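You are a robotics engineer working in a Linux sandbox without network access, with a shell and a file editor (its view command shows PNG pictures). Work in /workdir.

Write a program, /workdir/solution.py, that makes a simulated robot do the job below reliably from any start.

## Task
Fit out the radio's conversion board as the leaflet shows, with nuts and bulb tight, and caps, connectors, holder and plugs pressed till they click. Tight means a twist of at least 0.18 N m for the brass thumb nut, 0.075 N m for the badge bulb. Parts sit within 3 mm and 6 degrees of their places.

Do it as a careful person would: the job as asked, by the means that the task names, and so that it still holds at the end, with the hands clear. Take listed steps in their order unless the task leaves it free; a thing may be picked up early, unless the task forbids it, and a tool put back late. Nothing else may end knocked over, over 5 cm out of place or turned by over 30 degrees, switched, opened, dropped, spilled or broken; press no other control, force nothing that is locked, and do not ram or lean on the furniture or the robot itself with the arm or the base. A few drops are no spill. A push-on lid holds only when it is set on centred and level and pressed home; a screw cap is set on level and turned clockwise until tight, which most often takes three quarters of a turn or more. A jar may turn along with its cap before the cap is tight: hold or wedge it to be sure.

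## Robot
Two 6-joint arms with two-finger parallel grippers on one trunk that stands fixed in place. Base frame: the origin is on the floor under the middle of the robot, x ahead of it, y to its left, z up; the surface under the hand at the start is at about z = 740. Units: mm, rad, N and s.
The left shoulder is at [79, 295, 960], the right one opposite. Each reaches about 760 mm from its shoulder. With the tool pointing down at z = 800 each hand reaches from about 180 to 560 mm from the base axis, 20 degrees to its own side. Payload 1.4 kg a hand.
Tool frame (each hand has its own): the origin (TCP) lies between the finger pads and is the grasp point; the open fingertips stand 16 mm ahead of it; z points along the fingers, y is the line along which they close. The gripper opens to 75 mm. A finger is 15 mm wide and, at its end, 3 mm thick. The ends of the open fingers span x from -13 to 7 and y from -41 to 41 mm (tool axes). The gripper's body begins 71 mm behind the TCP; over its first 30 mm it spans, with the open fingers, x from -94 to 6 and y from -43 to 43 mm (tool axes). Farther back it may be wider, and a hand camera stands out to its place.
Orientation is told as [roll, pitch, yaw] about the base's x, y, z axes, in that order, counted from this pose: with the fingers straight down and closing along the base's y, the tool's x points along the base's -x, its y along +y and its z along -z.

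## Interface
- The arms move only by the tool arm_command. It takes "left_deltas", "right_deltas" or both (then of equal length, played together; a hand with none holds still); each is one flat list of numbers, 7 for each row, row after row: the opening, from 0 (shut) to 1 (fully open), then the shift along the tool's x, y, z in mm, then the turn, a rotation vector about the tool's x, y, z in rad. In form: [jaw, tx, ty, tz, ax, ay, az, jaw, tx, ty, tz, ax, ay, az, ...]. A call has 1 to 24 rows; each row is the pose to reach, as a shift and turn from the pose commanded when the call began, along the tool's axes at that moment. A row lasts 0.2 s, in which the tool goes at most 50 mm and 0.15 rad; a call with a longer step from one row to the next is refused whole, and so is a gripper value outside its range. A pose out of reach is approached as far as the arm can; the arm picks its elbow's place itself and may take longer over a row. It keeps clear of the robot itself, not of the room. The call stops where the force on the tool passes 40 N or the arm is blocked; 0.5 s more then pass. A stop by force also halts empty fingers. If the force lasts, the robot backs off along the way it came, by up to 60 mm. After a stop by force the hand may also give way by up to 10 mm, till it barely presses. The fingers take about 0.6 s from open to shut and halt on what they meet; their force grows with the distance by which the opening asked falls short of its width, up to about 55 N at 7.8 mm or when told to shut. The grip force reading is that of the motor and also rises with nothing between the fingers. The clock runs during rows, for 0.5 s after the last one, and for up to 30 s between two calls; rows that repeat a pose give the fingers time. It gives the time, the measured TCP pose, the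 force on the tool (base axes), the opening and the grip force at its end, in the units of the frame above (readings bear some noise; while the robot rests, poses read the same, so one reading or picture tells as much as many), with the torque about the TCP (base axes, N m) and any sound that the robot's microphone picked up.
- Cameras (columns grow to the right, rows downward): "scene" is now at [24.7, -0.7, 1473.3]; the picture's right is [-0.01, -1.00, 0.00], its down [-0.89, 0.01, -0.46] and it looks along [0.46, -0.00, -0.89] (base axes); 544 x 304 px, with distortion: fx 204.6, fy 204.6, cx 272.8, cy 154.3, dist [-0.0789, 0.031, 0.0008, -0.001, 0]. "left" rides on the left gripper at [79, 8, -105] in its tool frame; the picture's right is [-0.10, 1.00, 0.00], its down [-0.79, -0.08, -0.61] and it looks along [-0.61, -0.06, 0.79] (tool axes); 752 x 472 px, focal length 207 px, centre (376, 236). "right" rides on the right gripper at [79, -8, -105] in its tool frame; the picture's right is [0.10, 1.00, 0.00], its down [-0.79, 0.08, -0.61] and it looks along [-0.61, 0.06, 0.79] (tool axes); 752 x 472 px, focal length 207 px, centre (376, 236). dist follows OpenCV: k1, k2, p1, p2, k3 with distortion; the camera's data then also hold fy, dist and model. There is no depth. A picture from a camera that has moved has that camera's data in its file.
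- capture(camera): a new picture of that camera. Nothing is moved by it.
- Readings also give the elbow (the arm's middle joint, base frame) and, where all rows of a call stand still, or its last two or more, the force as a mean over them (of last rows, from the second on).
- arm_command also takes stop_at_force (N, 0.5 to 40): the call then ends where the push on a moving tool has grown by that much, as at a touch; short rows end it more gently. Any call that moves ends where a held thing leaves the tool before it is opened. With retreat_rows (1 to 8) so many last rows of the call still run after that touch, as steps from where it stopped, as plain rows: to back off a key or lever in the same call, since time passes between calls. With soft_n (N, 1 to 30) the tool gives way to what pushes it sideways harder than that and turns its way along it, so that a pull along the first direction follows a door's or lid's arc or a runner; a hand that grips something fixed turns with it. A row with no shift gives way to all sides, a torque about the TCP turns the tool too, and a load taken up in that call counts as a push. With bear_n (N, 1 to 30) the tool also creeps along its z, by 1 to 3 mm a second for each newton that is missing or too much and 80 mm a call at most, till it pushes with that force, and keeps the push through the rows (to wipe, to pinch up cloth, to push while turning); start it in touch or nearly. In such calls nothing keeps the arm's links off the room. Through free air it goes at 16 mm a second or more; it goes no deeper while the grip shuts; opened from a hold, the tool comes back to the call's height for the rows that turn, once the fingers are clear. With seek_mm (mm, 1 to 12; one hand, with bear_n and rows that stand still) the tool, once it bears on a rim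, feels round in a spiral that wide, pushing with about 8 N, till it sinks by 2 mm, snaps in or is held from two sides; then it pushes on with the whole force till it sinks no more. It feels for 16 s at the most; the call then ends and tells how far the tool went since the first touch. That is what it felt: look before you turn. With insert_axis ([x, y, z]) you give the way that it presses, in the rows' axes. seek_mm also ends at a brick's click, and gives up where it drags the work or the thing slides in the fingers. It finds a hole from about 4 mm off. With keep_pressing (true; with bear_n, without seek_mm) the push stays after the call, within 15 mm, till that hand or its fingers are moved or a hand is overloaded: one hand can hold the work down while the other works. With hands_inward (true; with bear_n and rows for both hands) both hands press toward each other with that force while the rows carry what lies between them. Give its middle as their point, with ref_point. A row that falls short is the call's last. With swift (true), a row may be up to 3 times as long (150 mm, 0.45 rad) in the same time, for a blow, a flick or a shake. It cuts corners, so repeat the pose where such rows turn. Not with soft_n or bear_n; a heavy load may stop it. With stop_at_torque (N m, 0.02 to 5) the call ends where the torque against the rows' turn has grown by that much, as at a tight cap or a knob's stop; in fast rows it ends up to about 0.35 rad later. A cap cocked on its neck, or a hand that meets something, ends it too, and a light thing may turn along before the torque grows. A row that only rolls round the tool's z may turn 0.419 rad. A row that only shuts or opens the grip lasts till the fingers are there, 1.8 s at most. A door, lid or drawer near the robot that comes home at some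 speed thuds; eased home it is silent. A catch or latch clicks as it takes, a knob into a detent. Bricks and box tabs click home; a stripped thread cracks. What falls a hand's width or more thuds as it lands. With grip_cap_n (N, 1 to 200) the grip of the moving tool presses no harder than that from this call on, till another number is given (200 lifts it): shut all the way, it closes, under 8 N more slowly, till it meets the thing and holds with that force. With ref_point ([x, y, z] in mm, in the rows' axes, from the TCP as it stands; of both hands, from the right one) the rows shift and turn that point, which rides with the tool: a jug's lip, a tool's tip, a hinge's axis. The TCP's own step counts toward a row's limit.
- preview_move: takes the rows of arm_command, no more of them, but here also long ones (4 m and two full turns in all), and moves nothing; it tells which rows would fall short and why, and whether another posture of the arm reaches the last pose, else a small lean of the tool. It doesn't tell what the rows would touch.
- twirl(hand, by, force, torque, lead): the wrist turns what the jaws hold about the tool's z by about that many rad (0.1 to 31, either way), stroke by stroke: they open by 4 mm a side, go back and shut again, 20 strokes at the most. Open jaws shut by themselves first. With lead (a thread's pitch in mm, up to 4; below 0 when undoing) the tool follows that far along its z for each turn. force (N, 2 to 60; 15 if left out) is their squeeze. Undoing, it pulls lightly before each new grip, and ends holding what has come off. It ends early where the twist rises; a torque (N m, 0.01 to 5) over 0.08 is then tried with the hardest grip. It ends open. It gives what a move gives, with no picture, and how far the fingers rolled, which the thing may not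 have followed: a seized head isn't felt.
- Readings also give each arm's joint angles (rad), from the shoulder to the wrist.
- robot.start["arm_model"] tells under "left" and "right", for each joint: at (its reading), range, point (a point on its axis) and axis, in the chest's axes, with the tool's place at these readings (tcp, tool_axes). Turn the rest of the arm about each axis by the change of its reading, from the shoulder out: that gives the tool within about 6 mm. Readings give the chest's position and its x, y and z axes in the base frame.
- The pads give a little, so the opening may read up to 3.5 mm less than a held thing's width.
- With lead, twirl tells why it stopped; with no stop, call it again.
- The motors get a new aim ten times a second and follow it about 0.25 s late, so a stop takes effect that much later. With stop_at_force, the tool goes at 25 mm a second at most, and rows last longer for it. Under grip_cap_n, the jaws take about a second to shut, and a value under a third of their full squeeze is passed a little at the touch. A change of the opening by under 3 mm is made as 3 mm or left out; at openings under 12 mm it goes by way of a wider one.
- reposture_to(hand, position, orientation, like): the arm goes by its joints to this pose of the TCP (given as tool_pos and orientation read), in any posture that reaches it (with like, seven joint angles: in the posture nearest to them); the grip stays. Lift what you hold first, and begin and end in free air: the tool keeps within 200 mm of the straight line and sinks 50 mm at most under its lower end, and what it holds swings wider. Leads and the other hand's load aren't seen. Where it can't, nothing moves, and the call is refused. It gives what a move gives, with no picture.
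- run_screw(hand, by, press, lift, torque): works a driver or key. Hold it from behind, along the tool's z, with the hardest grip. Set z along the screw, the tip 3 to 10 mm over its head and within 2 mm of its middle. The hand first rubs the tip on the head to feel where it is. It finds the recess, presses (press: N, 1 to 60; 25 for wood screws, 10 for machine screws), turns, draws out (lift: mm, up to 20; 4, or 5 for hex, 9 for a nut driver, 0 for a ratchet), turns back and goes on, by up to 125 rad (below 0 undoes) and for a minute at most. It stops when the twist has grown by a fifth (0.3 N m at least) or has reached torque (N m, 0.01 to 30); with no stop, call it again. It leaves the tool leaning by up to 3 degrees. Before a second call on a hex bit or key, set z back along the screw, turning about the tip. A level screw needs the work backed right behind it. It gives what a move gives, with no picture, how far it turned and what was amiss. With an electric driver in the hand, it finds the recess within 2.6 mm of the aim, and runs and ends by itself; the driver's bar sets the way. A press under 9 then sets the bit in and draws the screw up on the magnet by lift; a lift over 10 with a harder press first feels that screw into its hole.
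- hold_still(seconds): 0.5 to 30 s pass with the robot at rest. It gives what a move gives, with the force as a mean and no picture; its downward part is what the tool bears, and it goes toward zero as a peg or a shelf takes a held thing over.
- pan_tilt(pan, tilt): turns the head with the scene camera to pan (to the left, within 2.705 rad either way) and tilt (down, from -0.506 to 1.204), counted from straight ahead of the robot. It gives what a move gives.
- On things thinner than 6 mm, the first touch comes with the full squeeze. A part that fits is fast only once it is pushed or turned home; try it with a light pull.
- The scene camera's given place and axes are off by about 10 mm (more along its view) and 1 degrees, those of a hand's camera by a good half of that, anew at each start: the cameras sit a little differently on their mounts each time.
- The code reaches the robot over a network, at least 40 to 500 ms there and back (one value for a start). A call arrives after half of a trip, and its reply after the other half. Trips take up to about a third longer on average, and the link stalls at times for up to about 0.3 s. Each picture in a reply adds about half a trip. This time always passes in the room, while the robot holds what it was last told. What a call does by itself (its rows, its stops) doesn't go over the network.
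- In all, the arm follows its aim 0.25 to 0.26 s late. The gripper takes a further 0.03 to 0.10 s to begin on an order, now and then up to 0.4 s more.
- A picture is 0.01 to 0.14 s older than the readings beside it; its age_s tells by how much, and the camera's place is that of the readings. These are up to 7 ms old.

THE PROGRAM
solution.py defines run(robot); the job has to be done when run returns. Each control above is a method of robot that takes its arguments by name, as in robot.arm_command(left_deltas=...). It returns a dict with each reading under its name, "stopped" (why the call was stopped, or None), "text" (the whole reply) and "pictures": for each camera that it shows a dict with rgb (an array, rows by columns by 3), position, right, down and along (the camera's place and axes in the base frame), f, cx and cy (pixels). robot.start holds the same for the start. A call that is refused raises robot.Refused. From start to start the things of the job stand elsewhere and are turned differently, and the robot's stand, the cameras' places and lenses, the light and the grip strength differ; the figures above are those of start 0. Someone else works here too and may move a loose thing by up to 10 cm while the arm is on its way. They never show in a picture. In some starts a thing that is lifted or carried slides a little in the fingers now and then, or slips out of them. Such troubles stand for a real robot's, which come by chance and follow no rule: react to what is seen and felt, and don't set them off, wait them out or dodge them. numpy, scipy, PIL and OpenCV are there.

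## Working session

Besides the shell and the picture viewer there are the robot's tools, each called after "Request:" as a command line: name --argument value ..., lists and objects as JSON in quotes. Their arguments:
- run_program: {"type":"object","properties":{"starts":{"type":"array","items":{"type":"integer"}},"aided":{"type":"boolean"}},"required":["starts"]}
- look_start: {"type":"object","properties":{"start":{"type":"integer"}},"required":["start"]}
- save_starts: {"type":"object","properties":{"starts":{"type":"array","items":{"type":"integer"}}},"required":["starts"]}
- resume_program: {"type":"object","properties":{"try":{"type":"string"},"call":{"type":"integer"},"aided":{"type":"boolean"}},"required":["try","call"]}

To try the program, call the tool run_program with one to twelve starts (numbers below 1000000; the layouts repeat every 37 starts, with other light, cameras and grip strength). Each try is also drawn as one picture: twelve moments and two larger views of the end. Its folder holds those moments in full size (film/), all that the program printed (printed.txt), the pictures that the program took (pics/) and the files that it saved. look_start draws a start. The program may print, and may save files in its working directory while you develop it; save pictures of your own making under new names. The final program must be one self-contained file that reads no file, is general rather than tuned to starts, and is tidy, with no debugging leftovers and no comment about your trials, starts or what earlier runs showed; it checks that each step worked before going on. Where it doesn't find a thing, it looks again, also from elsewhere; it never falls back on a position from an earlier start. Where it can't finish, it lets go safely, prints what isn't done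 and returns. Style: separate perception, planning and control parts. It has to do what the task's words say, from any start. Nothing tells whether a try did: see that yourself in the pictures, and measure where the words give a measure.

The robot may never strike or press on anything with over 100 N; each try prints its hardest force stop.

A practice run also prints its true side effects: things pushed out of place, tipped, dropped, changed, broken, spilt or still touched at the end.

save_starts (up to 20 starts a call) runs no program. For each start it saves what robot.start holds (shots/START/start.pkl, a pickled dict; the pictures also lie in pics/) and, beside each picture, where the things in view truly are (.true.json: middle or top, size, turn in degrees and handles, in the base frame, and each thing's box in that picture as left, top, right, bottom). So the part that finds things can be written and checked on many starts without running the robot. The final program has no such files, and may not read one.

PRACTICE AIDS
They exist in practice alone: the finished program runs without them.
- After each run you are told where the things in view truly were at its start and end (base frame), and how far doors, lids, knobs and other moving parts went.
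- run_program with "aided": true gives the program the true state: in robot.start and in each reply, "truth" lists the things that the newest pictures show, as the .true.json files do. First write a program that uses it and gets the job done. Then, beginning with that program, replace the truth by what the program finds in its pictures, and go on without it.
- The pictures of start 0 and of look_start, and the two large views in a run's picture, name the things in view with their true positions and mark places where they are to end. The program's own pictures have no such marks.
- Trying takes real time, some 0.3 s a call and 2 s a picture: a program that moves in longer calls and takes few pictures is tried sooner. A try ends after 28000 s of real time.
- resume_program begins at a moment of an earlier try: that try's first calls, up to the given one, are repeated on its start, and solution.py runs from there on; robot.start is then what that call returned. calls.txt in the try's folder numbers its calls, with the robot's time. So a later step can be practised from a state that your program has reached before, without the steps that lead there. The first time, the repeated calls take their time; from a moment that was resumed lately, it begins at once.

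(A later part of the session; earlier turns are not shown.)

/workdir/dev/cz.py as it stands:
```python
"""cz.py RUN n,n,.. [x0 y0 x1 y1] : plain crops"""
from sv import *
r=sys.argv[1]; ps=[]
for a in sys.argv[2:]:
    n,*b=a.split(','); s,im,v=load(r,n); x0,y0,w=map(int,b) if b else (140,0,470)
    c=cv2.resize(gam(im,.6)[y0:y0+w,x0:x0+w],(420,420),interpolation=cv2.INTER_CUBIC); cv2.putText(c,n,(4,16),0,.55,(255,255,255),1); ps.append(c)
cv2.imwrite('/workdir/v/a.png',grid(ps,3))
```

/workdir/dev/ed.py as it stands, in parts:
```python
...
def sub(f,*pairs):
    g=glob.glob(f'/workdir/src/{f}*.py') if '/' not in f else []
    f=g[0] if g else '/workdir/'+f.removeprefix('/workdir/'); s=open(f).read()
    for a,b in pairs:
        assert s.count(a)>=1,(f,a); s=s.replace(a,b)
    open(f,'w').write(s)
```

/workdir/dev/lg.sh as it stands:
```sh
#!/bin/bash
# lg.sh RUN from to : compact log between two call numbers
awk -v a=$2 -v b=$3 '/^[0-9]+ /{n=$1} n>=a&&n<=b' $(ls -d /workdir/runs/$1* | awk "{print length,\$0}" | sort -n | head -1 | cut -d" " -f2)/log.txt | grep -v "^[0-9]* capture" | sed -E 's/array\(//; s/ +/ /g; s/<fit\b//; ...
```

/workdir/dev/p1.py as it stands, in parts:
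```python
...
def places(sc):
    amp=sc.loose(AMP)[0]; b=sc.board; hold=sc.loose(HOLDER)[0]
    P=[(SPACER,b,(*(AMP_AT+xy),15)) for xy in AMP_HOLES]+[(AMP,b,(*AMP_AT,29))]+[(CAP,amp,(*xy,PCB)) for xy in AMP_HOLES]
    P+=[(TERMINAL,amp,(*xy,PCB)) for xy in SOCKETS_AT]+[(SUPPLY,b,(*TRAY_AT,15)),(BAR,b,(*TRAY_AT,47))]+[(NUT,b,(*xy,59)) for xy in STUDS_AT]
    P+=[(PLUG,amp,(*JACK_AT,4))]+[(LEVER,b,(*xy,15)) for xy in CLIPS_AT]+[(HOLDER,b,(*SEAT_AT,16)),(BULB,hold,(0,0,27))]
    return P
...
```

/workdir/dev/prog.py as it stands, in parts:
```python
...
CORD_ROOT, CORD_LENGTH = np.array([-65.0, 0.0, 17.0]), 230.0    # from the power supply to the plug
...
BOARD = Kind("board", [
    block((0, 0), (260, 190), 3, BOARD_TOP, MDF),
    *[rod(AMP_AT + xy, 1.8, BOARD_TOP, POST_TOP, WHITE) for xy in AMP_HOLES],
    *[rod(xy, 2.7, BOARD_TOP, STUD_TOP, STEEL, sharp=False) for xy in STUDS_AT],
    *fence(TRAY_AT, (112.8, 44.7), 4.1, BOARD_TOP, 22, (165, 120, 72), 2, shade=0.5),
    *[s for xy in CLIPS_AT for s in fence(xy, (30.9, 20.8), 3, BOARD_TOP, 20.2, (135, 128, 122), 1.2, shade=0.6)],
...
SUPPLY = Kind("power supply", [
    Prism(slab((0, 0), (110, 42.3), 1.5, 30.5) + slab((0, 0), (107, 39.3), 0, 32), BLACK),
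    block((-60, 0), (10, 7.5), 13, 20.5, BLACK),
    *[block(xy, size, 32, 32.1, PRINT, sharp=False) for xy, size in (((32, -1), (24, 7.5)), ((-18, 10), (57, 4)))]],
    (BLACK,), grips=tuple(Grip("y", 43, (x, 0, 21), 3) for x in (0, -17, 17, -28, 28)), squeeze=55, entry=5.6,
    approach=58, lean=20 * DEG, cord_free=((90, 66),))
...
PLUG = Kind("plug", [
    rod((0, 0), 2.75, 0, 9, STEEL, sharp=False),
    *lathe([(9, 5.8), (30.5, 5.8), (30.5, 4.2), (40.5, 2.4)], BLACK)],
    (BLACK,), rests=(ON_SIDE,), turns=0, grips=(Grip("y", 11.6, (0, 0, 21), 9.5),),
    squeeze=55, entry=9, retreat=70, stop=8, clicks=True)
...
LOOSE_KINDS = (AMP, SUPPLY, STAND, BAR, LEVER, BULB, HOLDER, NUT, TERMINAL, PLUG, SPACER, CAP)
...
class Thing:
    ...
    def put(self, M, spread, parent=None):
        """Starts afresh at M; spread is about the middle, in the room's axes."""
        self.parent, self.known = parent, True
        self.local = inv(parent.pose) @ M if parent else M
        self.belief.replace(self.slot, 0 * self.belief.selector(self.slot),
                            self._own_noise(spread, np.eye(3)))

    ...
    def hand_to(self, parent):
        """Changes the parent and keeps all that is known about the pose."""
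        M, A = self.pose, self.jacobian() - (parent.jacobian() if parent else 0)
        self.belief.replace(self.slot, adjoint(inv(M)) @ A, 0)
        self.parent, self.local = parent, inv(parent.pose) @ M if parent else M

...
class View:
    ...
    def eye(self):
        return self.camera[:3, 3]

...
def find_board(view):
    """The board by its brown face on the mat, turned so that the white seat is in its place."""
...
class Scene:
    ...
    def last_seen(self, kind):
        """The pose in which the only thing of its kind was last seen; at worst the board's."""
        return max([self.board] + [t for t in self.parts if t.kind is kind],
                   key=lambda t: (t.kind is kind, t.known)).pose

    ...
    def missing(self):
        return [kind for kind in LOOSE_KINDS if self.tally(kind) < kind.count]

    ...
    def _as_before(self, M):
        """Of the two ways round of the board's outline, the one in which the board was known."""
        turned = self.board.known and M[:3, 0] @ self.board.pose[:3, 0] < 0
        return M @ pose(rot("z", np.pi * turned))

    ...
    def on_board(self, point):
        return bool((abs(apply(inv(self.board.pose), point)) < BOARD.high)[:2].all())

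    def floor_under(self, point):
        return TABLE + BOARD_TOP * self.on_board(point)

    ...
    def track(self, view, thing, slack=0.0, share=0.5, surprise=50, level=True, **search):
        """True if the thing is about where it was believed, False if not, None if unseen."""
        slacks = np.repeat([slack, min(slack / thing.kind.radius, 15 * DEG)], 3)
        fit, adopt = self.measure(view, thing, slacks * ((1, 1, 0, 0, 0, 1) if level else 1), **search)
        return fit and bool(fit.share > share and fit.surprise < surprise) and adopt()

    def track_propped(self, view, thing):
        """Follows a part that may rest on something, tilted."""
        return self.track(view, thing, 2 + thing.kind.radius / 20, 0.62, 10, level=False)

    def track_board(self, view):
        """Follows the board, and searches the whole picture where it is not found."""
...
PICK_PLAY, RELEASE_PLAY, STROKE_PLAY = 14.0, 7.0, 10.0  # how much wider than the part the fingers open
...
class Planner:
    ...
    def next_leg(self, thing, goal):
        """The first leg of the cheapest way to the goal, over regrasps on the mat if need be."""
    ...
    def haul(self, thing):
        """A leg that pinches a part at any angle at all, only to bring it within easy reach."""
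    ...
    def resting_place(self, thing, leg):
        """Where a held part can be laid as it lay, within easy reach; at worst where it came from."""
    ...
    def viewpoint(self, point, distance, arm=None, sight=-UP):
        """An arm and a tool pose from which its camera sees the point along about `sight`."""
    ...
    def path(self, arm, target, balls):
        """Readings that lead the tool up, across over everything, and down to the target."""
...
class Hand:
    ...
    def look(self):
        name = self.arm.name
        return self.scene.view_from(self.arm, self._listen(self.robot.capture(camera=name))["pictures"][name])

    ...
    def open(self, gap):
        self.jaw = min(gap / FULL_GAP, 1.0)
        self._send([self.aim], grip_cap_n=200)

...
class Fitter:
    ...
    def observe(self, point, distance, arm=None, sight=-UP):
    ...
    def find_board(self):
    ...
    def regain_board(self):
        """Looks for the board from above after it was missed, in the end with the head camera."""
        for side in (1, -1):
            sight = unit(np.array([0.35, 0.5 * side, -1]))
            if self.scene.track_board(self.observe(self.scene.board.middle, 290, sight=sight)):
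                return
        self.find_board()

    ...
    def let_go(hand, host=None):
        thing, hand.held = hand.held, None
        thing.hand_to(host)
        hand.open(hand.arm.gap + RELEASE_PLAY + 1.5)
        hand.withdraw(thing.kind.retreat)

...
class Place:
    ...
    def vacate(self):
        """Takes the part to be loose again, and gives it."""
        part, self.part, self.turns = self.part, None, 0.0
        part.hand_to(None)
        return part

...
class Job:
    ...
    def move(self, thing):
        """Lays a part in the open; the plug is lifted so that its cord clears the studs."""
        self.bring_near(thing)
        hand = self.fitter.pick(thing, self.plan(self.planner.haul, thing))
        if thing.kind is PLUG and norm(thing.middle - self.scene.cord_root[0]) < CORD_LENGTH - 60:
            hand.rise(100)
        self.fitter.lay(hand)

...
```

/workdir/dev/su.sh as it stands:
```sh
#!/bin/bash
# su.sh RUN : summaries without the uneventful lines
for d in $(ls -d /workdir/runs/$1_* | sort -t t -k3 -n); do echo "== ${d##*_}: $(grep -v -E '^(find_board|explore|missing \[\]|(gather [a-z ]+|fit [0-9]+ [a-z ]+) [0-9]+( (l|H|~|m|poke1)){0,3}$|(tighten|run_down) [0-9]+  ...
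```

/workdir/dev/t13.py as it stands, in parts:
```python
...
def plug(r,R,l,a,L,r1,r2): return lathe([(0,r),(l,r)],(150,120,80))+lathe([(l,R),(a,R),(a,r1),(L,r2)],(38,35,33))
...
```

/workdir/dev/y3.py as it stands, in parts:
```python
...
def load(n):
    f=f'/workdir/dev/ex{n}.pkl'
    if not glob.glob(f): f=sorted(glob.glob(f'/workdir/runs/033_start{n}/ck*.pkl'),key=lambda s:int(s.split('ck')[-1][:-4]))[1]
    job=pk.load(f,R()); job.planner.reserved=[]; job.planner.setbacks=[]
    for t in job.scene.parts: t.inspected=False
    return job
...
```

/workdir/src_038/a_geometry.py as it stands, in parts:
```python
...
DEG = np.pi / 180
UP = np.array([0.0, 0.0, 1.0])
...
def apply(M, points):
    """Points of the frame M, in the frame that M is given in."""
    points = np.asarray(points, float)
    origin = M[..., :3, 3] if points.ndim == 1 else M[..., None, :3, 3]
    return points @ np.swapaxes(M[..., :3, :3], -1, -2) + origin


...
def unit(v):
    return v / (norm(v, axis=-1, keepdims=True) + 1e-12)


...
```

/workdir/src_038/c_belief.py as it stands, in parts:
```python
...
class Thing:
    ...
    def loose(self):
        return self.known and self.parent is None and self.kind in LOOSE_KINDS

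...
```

```bash
cd /workdir && cp -r src src_039 && cd dev && cat > /tmp/e.py <<'E'
import sys; sys.path.insert(0,'/workdir/dev')
import ed
ed.sub('i_j',
('''        """Where the cord has come to lie along the supply, lifts the plug over the studs on to
        the mat. If that fails twice, the supply is taken out and set in anew."""
''','''        """Where the cord has come to lie along the supply, lifts the plug over the studs on to
        the mat. If that fails twice, or the plug would catch on the cord's root, the supply is
        taken out and set in anew."""
'''),
('''            if not tangled and (plug.middle - root) @ outward > 0:
                return
            self.move(plug)
''','''            if norm((plug.middle - root - 10 * outward)[:2]) < 32:
                self.move(place.vacate())
                break
            if not tangled and (plug.middle - root) @ outward > 15:
                return
            self.move(plug)
'''),
('''        """A leg for the thing; if there seems to be none, its surroundings get a closer look."""
''','''        """A leg for the thing; if there seems to be none, its surroundings get a closer look."""
        self.fitter.regain_board()
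'''),
('''            if seen and (abs(thing.middle - apply(seat, kind.middle)) < tolerance).all():
''','''            off = apply(thing.pose, kind.corners) - apply(seat, kind.corners)
            if seen and (np.r_[abs(off.mean(0)[:2]), abs(off[:, 2]).max()] < tolerance).all():
'''),
('''        tolerance = np.full(3, 2.8) if kind.thread is None else np.array([5.5, 5.5, 2.8 + kind.stop - place.height])
''','''        tolerance = (5.5, 5.5, 3.2 + kind.stop - place.height) if kind.thread else (2.8, 2.8, 3 if kind.clicks else 2.6)
'''))
ed.sub('h_s',
('''    def observe(self, point, distance, arm=None, sight=-UP):
        arm, tool = self.planner.viewpoint(point, distance, arm, sight)
''','''    def observe(self, point, distance, arm=None, sight=-UP):
        self.regain_board()
        return self._look_at(point, distance, arm, sight)

    def _look_at(self, point, distance, arm, sight):
        arm, tool = self.planner.viewpoint(point, distance, arm, sight)
'''),
('''        """Looks for the board from above after it was missed, in the end with the head camera."""
        for side in (1, -1):
            sight = unit(np.array([0.35, 0.5 * side, -1]))
            if self.scene.track_board(self.observe(self.scene.board.middle, 290, sight=sight)):
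                return
        self.find_board()
''','''        """Where the board has been missed, looks for it from above, in the end with the head camera."""
        for side in (1, -1):
            if self.scene.board_missed:
                sight = unit(np.array([0.35, 0.5 * side, -1]))
                self.scene.track_board(self._look_at(self.scene.board.middle, 290, None, sight))
        if self.scene.board_missed:
            self.find_board()
'''),
('''        if self.scene.board_missed:
            with suppress(Trouble):
                self.regain_board()

    # ---- fitting''','''        with suppress(Trouble):
            self.regain_board()

    # ---- fitting'''),
('''                if scene.track_board(self.observe(scene.board.middle, 270, arm, sight)) and attempt:''',
 '''                if scene.track_board(self._look_at(scene.board.middle, 270, arm, sight)) and attempt:'''))
ed.sub('e_s',
('''        if board_score > 0.5 and leaflet_score > 0.35:
            self.board.put(self._as_before(board), [15, 15, 0.05, 1e-4, 1e-4, 2.5 * DEG])
            self.leaflet.put(leaflet, [7, 12, 0.05, 1e-4, 1e-4, 2 * DEG], self.board)
            self.leaflet.hand_to(None)
        return board_score > 0.5 and leaflet_score > 0.35
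''','''        self.board_missed = not (board_score > 0.5 and leaflet_score > 0.35)
        if not self.board_missed:
            self.board.put(self._as_before(board), [15, 15, 0.05, 1e-4, 1e-4, 2.5 * DEG])
            self.leaflet.put(leaflet, [7, 12, 0.05, 1e-4, 1e-4, 2 * DEG], self.board)
            self.leaflet.hand_to(None)
        return not self.board_missed
'''),
('''    def on_board(self, point):
        return bool((abs(apply(inv(self.board.pose), point)) < BOARD.high)[:2].all())
''','''    def on_board(self, points):
        return (abs(apply(inv(self.board.pose), points)) < BOARD.high)[..., :2].all(-1)
'''))
ed.sub('f_p',
('''            bare &= (norm(cords, axis=-1) < CORD_LENGTH) & (cords @ outward[:2] > 0)
''','''            bare &= (norm(cords, axis=-1) < CORD_LENGTH) & (norm(cords, axis=-1) > 40) & (cords @ outward[:2] > 0)
'''),
('''        """By spot and pose: the supply should not come down on its plug, which trails behind
        it, and the plug should hold the cord stretched out, clear of the bar and the nuts."""
''','''        """By spot and pose: the supply should neither come down on its plug nor trail it across
        the board, and the plug should hold the cord stretched out, clear of the bar and the nuts."""
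'''),
('''            return 1.5 * np.maximum((unit(trail) * poses[..., :2, 0]).sum(-1) + 0.1, 0)
''','''            ways = np.linspace(scene.last_seen(SUPPLY)[:3, 3], spots @ np.eye(2, 3), 5)[1:]
            return (1.5 * np.maximum((unit(trail) * poses[..., :2, 0]).sum(-1) + 0.1, 0)
                    + 0.8 * scene.on_board(ways).any(0)[:, None, None])
'''))
E
python /tmp/e.py; cd ..; ./build.sh; grep -n "def apply" -A8 src/a_geometry.py; cat dev/c16.py | head -30; cat dev/go.sh
```

```text
56:def apply(M, points):
57-    """Points of the frame M, in the frame that M is given in."""
58-    points = np.asarray(points, float)
59-    origin = M[..., :3, 3] if points.ndim == 1 else M[..., None, :3, 3]
60-    return points @ np.swapaxes(M[..., :3, :3], -1, -2) + origin
61-
62-
63-def twist(x, centre=np.zeros(3)):
64-    R = Rotation.from_rotvec(x[3:]).as_matrix()
from harness import *
class R: start=None; n=0
for run,ck,k in (('038_start118','ck166',AMP),('038_start126','ck220',CAP)):
    job=pk.load(f'/workdir/runs/{run}/{ck}.pkl',R()); sc=job.scene
    for t in sc.loose(k):
        if is_far(t):
            r=job.planner.drag(t); print(t.middle.round(), r and ((apply(r[1],(0,0,15))-t.middle).round(),(apply(r[2],(0,0,15))-t.middle).round()))
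#!/bin/bash
# go.sh 'steps' [first]
cd /workdir && ./build.sh && printf "import sys; sys.path.insert(0,'/workdir/dev')\nfrom harness import *\ndef run(robot): do(Job(Rob(robot)), $1, ${2:-True})\n" > solution.py; cat solution.py | tail -1
```

```bash
cd /workdir && dev/su.sh 039 330 | grep -E "== start(156|163|166|148)"; n=$(grep -E "^fit 15" runs/039_start156/sum.txt | awk '{print $4}'); dev/lg.sh 039_start156 $n $((n+22)) 130 | grep -v -E "fit (board|ampl)|^ at " | head -50
```

```text
== start148: missing ['thumb nut'];complete 30 s;11 power supply 451 ^;clear_cord 11 power supply 475 s;19 bulb 899 r [916: : the held thing left the to] [928: is not in its place] [943: is not held right] s;cpu 118 calls 1027 left [];
== start156: 1 spacer 67 [70: is not where it was];clear_cord 11 power supply 504;13 thumb nut 534 [543: : the held thing left the to];15 plug 844 l [866: is not where it was] s [879: is not where it was] r r s [900: is not where it was] r r s l;17 lever connector 983 s;cpu 140 calls 1147 left [];
== start163: missing ['thumb nut', 'spacer'];complete 30 r r r r r r r r s;gather cap 86 D [105: has rolled away] D H [126: is not where it was];8 cap 356 s H [367: is not where it was] s H [385: is not where it was] s H [401: is not where it was] s H l l;11 power supply 584 H ~ l s ^;clear_cord 11 power supply 636;15 plug 1044 l l l l l;cpu 201 calls 1352 left [];
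== start166: missing ['amplifier', 'thumb nut', 'plug'];complete 29 r r r r r r r r r r r r r r r r s;5 cap 221 [223: is not where it was] l;11 power supply 571 ^;clear_cord 11 power supply 599 s;12 clamp bar 617 CORD H l;cpu 167 calls 1122 left [];
844 1512s l glide<rise<screw 3 [564. 92.8 844.4] F [0.1 -0.4 -0.8]  gap 36.3 0.0
 SCREWED True 6.33
CHECKPOINT 844
STEP fit 15 plug
845 1515s l travel<observe<inspect 10 [531.4 373. 789.5] F [2.9 0.9 0.9]  gap 75.0 0.0
847 1517s l travel<observe<inspect 5 [555. 368. 785.9] F [3.6 -0.2 1. ]  gap 75.0 0.1
 LEG plug [552. 292. 746.] left yaw -54 tilt 10 -> yaw -105 tilt 10 [450. 280. 746.] width 11.6
849 1522s l travel<pick<fetch 13 [527.4 321.1 829.5] F [6.3 -0.1 -0.2]  gap 25.2 0.1
850 1525s l travel<pick<fetch 12 [551.6 295.1 787.8] F [-0.9 0.8 2.1]  gap 25.2 0.1
 fit plug 53 0.92 1 [0.1 0.8 0.5 -0.3 -0.2 0. ]
852 1527s l glide<pick<fetch 3 [549.7 297.9 771.4] F [-3.5 0.1 1.3]  gap 25.2 0.1
853 1528s l glide<pick<fetch 3 [549.3 296.8 755.9] F [-0.1 -0.1 2.5]  gap 25.2 0.1
 fit plug 61 0.91 0 [-0.3 0.5 0.6 -0.1 -0. 0.1]
855 1530s l close<pick<fetch 2 [549.8 296.3 756.1] F [0.44 0.02 2.29]  gap 10.1 56.1
856 1532s l glide<rise<pick 3 [549.6 296.2 776.1] F [0.3 -0.6 -2. ]  gap 10.1 56.6
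 fit plug 40 0.77 1 [-1. 1.8 1.8 -0.1 -0.1 0.1]
858 1535s l travel<lay<fetch 10 [444.8 264.2 777.9] F [-0.5 -0.5 1.6]  gap 10.1 55.7
 fit plug 40 0.80 0 [0.6 1.5 1.5 0. -0. 0.1]
860 1536s l glide<lay<fetch 3 [442.9 264.7 759.5] F [-1. 1.4 1.8]  gap 10.1 55.3
861 1538s l glide<lay<fetch 3 [442.4 265.6 756.9] F [0.4 0.5 2.3]  gap 10.1 55.9
862 1539s l open<let_go<lay 1 [442.2 264.9 756. ] F [-2.82 0.62 1.52]  gap 15.6 1.1
863 1541s l glide<withdraw<let_go 7 [444.7 276.7 838.5] F [1.4 -0.5 -2.7]  gap 18.4 0.1
 fit plug 45 0.00 2 [4.1 -0.9 0.1 0. -0. 1.9]
865 1545s l travel<observe<inspect 6 [375.4 136.3 788.9] F [0.1 0.3 1.3]  gap 74.7 0.1 heard: thud
 TROUBLE the plug is not where it was
```

```bash
cd /workdir && dev/lg.sh 039_start156 866 935 110 | grep -v -E "fit (board|ampl)|^ at |recover" | head -50; cd dev; python cz.py 039_start156 857 859 864 866 $(ls ../runs/039_start156/st | grep pkl | sed 's/.pkl//' | sort -n | awk '$1>=870 && $1<=890' | head -5)
```

```text
 TROUBLE the plug is not where it was
869 1550s l travel<observe<reclaim 7 [478.4 122. 834.5] F [-4.4 3.7 1. ]  gap 74.7 0.0
871 1556s l travel<observe<search 19 [483.5 163.9 849.5] F [-7.5 1.6 -0.5]  gap 74.7 0.0
872 1560s l travel<observe<search 19 [594.7 211.6 794.5] F [-0.4 -0.2 1.2]  gap 74.7 0.1
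874 1563s l travel<observe<search 4 [537.2 212.6 794.7] F [-2.8 -1. 0.4]  gap 74.7 0.1
876 1566s l travel<observe<search 6 [607.2 301.5 789.9] F [-2.7 -1.3 1. ]  gap 74.7 0.1
878 1570s l travel<observe<inspect 12 [463.2 347. 784.1] F [0.3 0.2 1. ]  gap 74.7 0.0
 TROUBLE the plug is not where it was
882 1576s l travel<observe<reclaim 8 [510.2 196.9 828.6] F [-5.9 0.2 0.9]  gap 74.7 0.1
884 1578s l travel<observe<search 4 [584.9 242.8 787.6] F [6.6 0.5 -1.7]  gap 74.7 0.1
886 1580s l travel<observe<search 5 [517.3 240.5 790.3] F [-0.1 -0.5 0.3]  gap 74.7 0.1
888 1586s l travel<observe<search 20 [662.5 222.1 851.7] F [-2.4 0.9 0.2]  gap 74.7 0.1
890 1590s l travel<observe<search 12 [596.9 123.9 893.9] F [5.7 -2.9 1.8]  gap 74.7 0.1
891 1593s l travel<observe<search 12 [532.3 27.2 838.8] F [1. -0.9 2.2]  gap 74.7 0.1
 REVIEW cap [443. 276. 748.]
893 1599s l travel<observe<inspect 17 [463.2 210. 785.1] F [-0.5 -0.4 2.1]  gap 74.7 0.1
895 1604s l travel<observe<search 15 [496.8 16.5 861.3] F [1.6 -1. 1.3]  gap 74.7 0.0
 REVIEW cap [442. 279. 746.]
897 1610s l travel<observe<inspect 18 [481. 219.2 781.6] F [-1.2 -0.4 1.2]  gap 74.7 0.1
899 1613s l travel<observe<inspect 5 [462.6 196.3 787.5] F [0.3 0. 1.7]  gap 74.7 0.2
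 TROUBLE the plug is not where it was
903 1621s l travel<observe<reclaim 13 [471.2 117.6 826.5] F [0.7 -1.4 0.2]  gap 74.7 0.1
905 1626s l travel<observe<search 19 [482.5 160.4 841.6] F [-4.5 0.9 -0.2]  gap 74.7 0.1
906 1631s l travel<observe<search 19 [597.1 212.6 796.1] F [0.2 0.5 1.7]  gap 74.7 0.1
 REVIEW spacer [472. 219. 746.]
908 1637s l travel<observe<inspect 18 [547. 239. 783.1] F [-0.5 0.7 3.5]  gap 74.7 0.1
910 1642s l travel<observe<search 16 [536.9 244.9 787.4] F [-6. -1.4 2.5]  gap 74.7 0.0
 REVIEW spacer [477. 223. 746.]
912 1647s l travel<observe<inspect 12 [517.9 289.8 780.8] F [-0.2 0.7 1.9]  gap 74.7 0.1
914 1651s l travel<observe<inspect 13 [517.1 256.7 789.3] F [-5.5 0.8 1.9]  gap 74.7 0.0
916 1655s l travel<observe<inspect 9 [499.3 304.6 779. ] F [0.4 -0.2 1.4]  gap 74.7 0.1
 LEG plug [444. 272. 750.] left yaw -66 tilt -10 -> yaw -105 tilt -10 [590. 350. 746.] width 11.6
918 1662s l travel<pick<fetch 18 [444.5 271.8 793.6] F [-0.1 0.5 1.7]  gap 26.2 0.1
 fit plug 56 0.97 2 [0.6 0.8 0.5 -0.4 -0.2 -0.6]
920 1663s l glide<pick<fetch 3 [443.5 273.2 777.9] F [0.4 -0.4 1.2]  gap 26.2 0.0
921 1665s l glide<pick<fetch 3 [441.2 273.9 760.7] F [-2.5 0.4 0.6]  gap 26.2 0.1
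 fit plug 65 0.97 3 [-0.1 1.1 1.5 0.2 -1.5 0.5]
923 1667s l settle<pick<fetch 4 [443.9 274.5 759.6] F [-1.5 0.1 0.9]  gap 26.2 0.0
924 1668s l close<pick<fetch 2 [443.8 274.3 759.7] F [-1.39 0. 1.45]  gap 11.0 55.2
925 1670s l glide<rise<pick 3 [443.1 274.7 780.7] F [-1.9 -0.8 -1.7]  gap 11.0 55.7
 fit plug 46 0.90 0 [-0.3 1. 1.5 0. -0. -0.1]
927 1672s l travel<lay<fetch 8 [582.7 331.7 780. ] F [-5.6 -0.5 0.7]  gap 11.0 56.0
 fit plug 46 0.91 0 [0.3 0.7 1.3 -0.1 0. -0. ]
929 1674s l glide<lay<fetch 3 [582.6 332.2 761.1] F [-7.9 1.3 1.3]  gap 11.0 55.9
930 1676s l glide<lay<fetch 3 [583.2 332. 759.4] F [-6.7 0.4 1. ]  gap 11.0 55.6
931 1678s l open<let_go<lay 1 [582.5 332.2 759.1] F [0.2 -0.27 0.08]  gap 20.0 0.1
932 1680s l glide<withdraw<let_go 7 [578.6 321.1 839.5] F [0.9 0.5 -1.6]  gap 20.0 0.0
 fit plug 47 0.26 13 [3. 4.7 0.4 -0. -0. -19.5]
934 1683s l travel<observe<inspect 5 [562.8 257.9 794.7] F [-1. -0.1 1.5]  gap 75.0 0.1
 LEG plug [584. 331. 746.] left yaw 51 tilt 40 -> yaw 85 tilt -50 final lean -0.00 width 11.6
```

View /workdir/v/a.png

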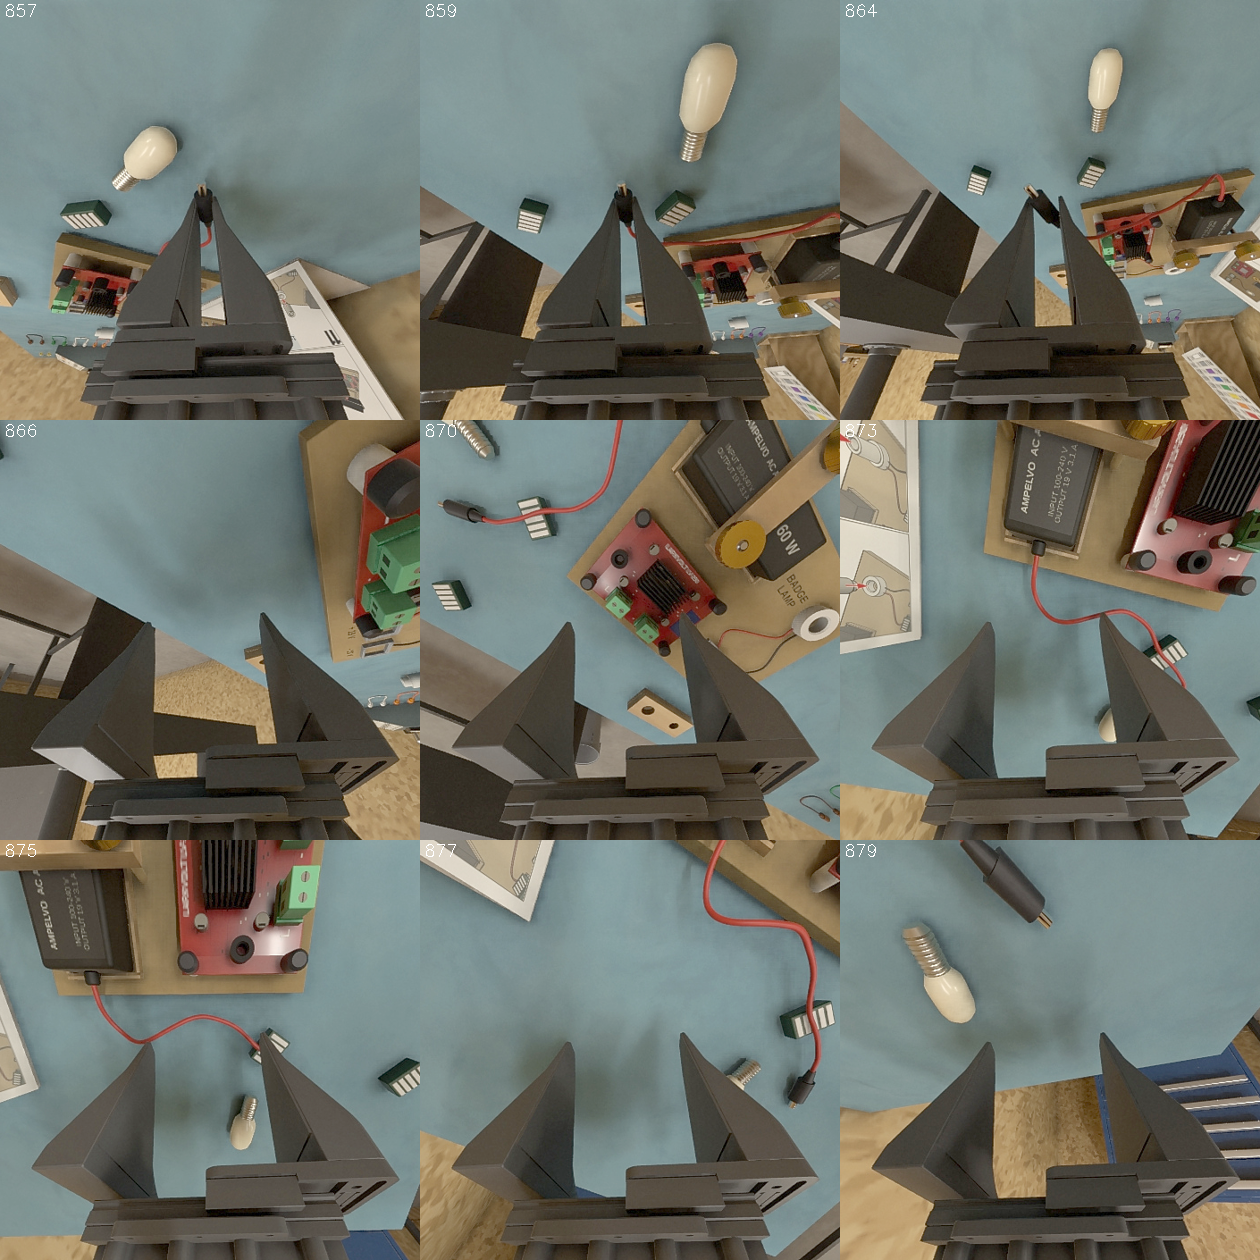

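```bash
cd /workdir && grep -n "loose" src/c_belief.py; dev/lg.sh 039_start163 1044 1150 130 | grep -E "LEG|TROUBLE|SLID|thud"; dev/lg.sh 039_start163 356 420 130 | grep -E "LEG|TROUBLE|SLID|thud|fit cap|pick"
```

```text
157:    def loose(self):
190:    def loosen(self, spread, axes=np.eye(3)):
 LEG plug [549. 198. 746.] left yaw -55 tilt 10 -> yaw -120 tilt 10 [500. 178. 746.] width 11.6
1060 1825s l glide<withdraw<let_go 7 [496.6 177.9 839.4] F [-0.1 0. -2.3]  gap 18.6 0.1 heard: thud
 LEG plug [494. 176. 746.] left yaw -43 tilt 10 -> yaw -105 tilt 10 [485. 210. 746.] width 11.6
 LEG plug [497. 197. 746.] left yaw -54 tilt 5 -> yaw -105 tilt 5 [480. 215. 746.] width 11.6
 LEG plug [493. 195. 746.] left yaw -53 tilt 5 -> yaw -105 tilt 5 [475. 210. 746.] width 11.6
 LEG plug [488. 191. 746.] left yaw -52 tilt -5 -> yaw -120 tilt -5 [585. 248. 746.] width 11.6
 LEG plug [574. 233. 746.] left yaw 62 tilt 40 -> yaw 92 tilt -50 final lean -0.00 width 11.6
 fit cap 61 0.83 2 [1.4 0.6 -0.4 0.3 -0.2 -0. ]
 LEG cap [677. -23. 746.] right yaw 12 tilt 43 askew 50.5 lean 0.34 axis [-0.34 -0.93 -0.13]
366 648s r travel<pick<fetch 7 [673. -17.3 788.2] F [-6.5 -3. 2.6]  gap 50.7 0.1
 TROUBLE the cap is not where it was
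 LEG cap [677. -22. 746.] right yaw 12 tilt 43 askew 50.5 lean 0.34 axis [-0.34 -0.94 -0.11]
383 693s l park<travel<pick 19 [280. 490.1 996.7] F [2.7 2.6 1.8]  gap 75.0 0.0
384 698s r travel<pick<fetch 19 [668.6 -14.9 786. ] F [-5.2 -2. 1.7]  gap 50.7 0.1
 TROUBLE the cap is not where it was
 LEG cap [677. -22. 746.] right yaw 12 tilt 43 askew 50.5 lean 0.34 axis [-0.34 -0.94 -0.1 ]
399 728s l park<travel<pick 19 [276.8 486.6 994.3] F [-1.3 0. -1.6]  gap 75.0 0.1
400 733s r travel<pick<fetch 19 [666.7 -12.7 785.6] F [-4.6 -1.5 0.2]  gap 50.7 0.0
 TROUBLE the cap is not where it was
 LEG cap [677. -22. 746.] right yaw 12 tilt 43 askew 50.5 lean 0.34 axis [-0.34 -0.93 -0.13]
417 780s l park<travel<pick 19 [279.2 489. 993.5] F [1. 1.8 0.5]  gap 75.0 0.1
418 785s r travel<pick<fetch 19 [672. -15.3 790.4] F [-0.1 0.5 0.5]  gap 50.7 0.0
 fit cap 12 0.83 1 [0.6 -0.2 -0.1 -0.4 1. 0. ]
420 786s r glide<pick<fetch 3 [674.5 -17.9 773.4] F [-3.5 -2.3 1.2]  gap 50.7 0.2
```

```bash
cd /workdir && dev/lg.sh 039_start166 0 110 130 | grep -E "REVIEW" | tr '\n' ';'; echo; dev/lg.sh 039_start163 0 86 130 | grep -E "REVIEW"| tr '\n' ';'; echo; cd dev; python cz.py 039_start166 $(ls ../runs/039_start166/st | grep pkl | sed 's/.pkl//' | sort -n | awk '$1>=12 && $1<=50' | head -6 | sed 's/$/,140,0,470/')
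```

```text
 REVIEW cap [507. 234. 746.]; REVIEW spacer [622. -126. 747.]; REVIEW spacer [506. -385. 746.]; REVIEW spacer [291. -394. 747.]; REVIEW cap [344. -54. 746.]; REVIEW cap [676. -444. 746.]; REVIEW spacer [465. -303. 747.]; REVIEW cap [583. -524. 746.]; REVIEW cap [292. -303. 746.]; REVIEW cap [344. -54. 746.]; REVIEW cap [292. -303. 746.]; REVIEW cap [585. -522. 746.]; REVIEW cap [517. -352. 752.]; REVIEW spacer [694. -240. 746.]; REVIEW cap [344. -53. 746.]; REVIEW cap [521. -353. 748.];
 REVIEW cap [622. -214. 746.]; REVIEW cap [553. -426. 746.]; REVIEW cap [703. -12. 746.]; REVIEW cap [410. -175. 746.]; REVIEW spacer [660. -386. 747.]; REVIEW spacer [786. -126. 746.]; REVIEW spacer [415. -294. 747.]; REVIEW spacer [705. -129. 747.];
```

View /workdir/v/a.png

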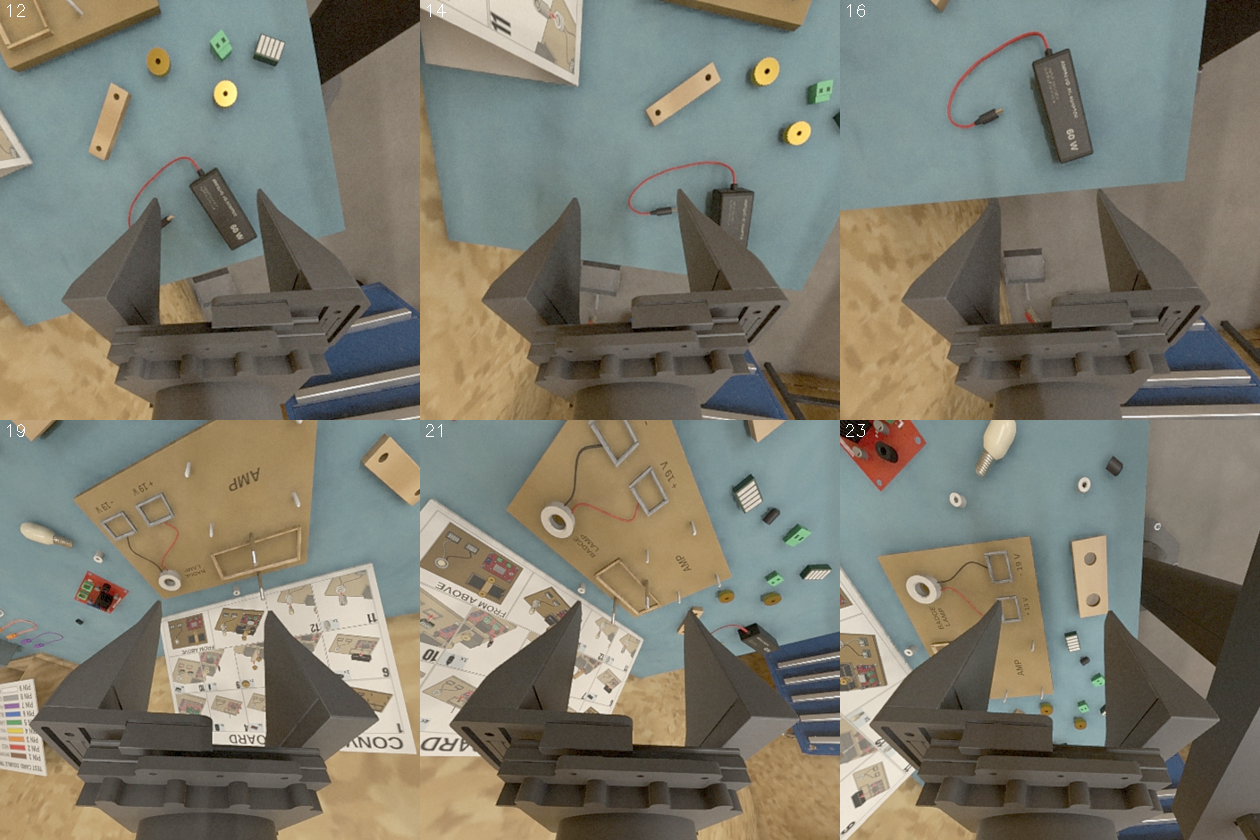

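```bash
cd /workdir/dev && sed -n 150,162p ../src/c_belief.py && cat > /tmp/e.py <<'E'
import sys; sys.path.insert(0,'/workdir/dev')
import ed
ed.sub('h_s',
('''        if not (scene.track(view, thing, 0.5, 0.6, 12) or scene.track(view, thing, 3)
                or scene.track_propped(view, thing)):
''','''        if not (scene.track(view, thing, 0.5, 0.6, 12) is not False or scene.track(view, thing, 3)
                or scene.track_propped(view, thing)):
'''),
('''    def let_go(hand, host=None):
        thing, hand.held = hand.held, None
        thing.hand_to(host)
        hand.open(hand.arm.gap + RELEASE_PLAY + 1.5)
''','''    def let_go(hand, host=None):
        """Opens and withdraws. A loose plug gets more room, as its cord turns it between the fingers."""
        thing, hand.held = hand.held, None
        thing.hand_to(host)
        hand.open(hand.arm.gap + RELEASE_PLAY + (14 if thing.kind is PLUG and host is None else 1.5))
'''))
ed.sub('f_p',
('''+ 0.15 * (1 + (unit(spots - root)''','''+ 0.8 * (1 + (unit(spots - root)'''))
ed.sub('e_s',
('''        found, wanted = [], self.missing()
''','''        found, wanted = [], self.missing()
        at_large = [k for k in LOOSE_KINDS if self.loose(k) or k in wanted]
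'''),
('''        for palette in dict.fromkeys(kind.palette for kind in LOOSE_KINDS):''','''        for palette in dict.fromkeys(kind.palette for kind in at_large):'''),
('''[k for k in LOOSE_KINDS if k.palette == palette and (floor''','''[k for k in at_large if k.palette == palette and (floor'''))
E
python /tmp/e.py; cd ..; dev/go.sh 'range(20)' "'g'"; cd dev; cat > c17.py <<'E'
from harness import *
class R: start=None; n=0
job=pk.load('/workdir/runs/039_start167/ck536.pkl',R()); sc=job.scene
t=sc.loose(SUPPLY)[0]; l=job.planner.haul(t); l.width=43; print(job.planner.resting_place(t,l)[:3,3], sc.floor_under(t.middle), sc.floor_under(sc.board.middle))
job=pk.load('/workdir/runs/039_start163/ck1044.pkl',R()); sc=job.scene
t=sc.loose(PLUG)[0]; l=job.planner.next_leg(t,job.places[15].pose); print(l.end[:3,3], l.end[:3,2], sc.cord_root)
E
python c17.py
```

```text
        return apply(self.pose, self.kind.middle)

    @property
    def body(self):
        return self.kind.solids, self.pose

    @property
    def loose(self):
        return self.known and self.parent is None and self.kind in LOOSE_KINDS

    @property
    def held(self):
        return isinstance(self.parent, Arm)
def run(robot): do(Job(Rob(robot)), range(20), 'g')
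[455.18 278.65 740.  ] 740.0 755.0
[570.24 289.56 745.8 ] [-0.26 -0.97  0.  ] (array([619.48,  78.7 , 771.84]), array([-0.01,  1.  , -0.  ]))
```

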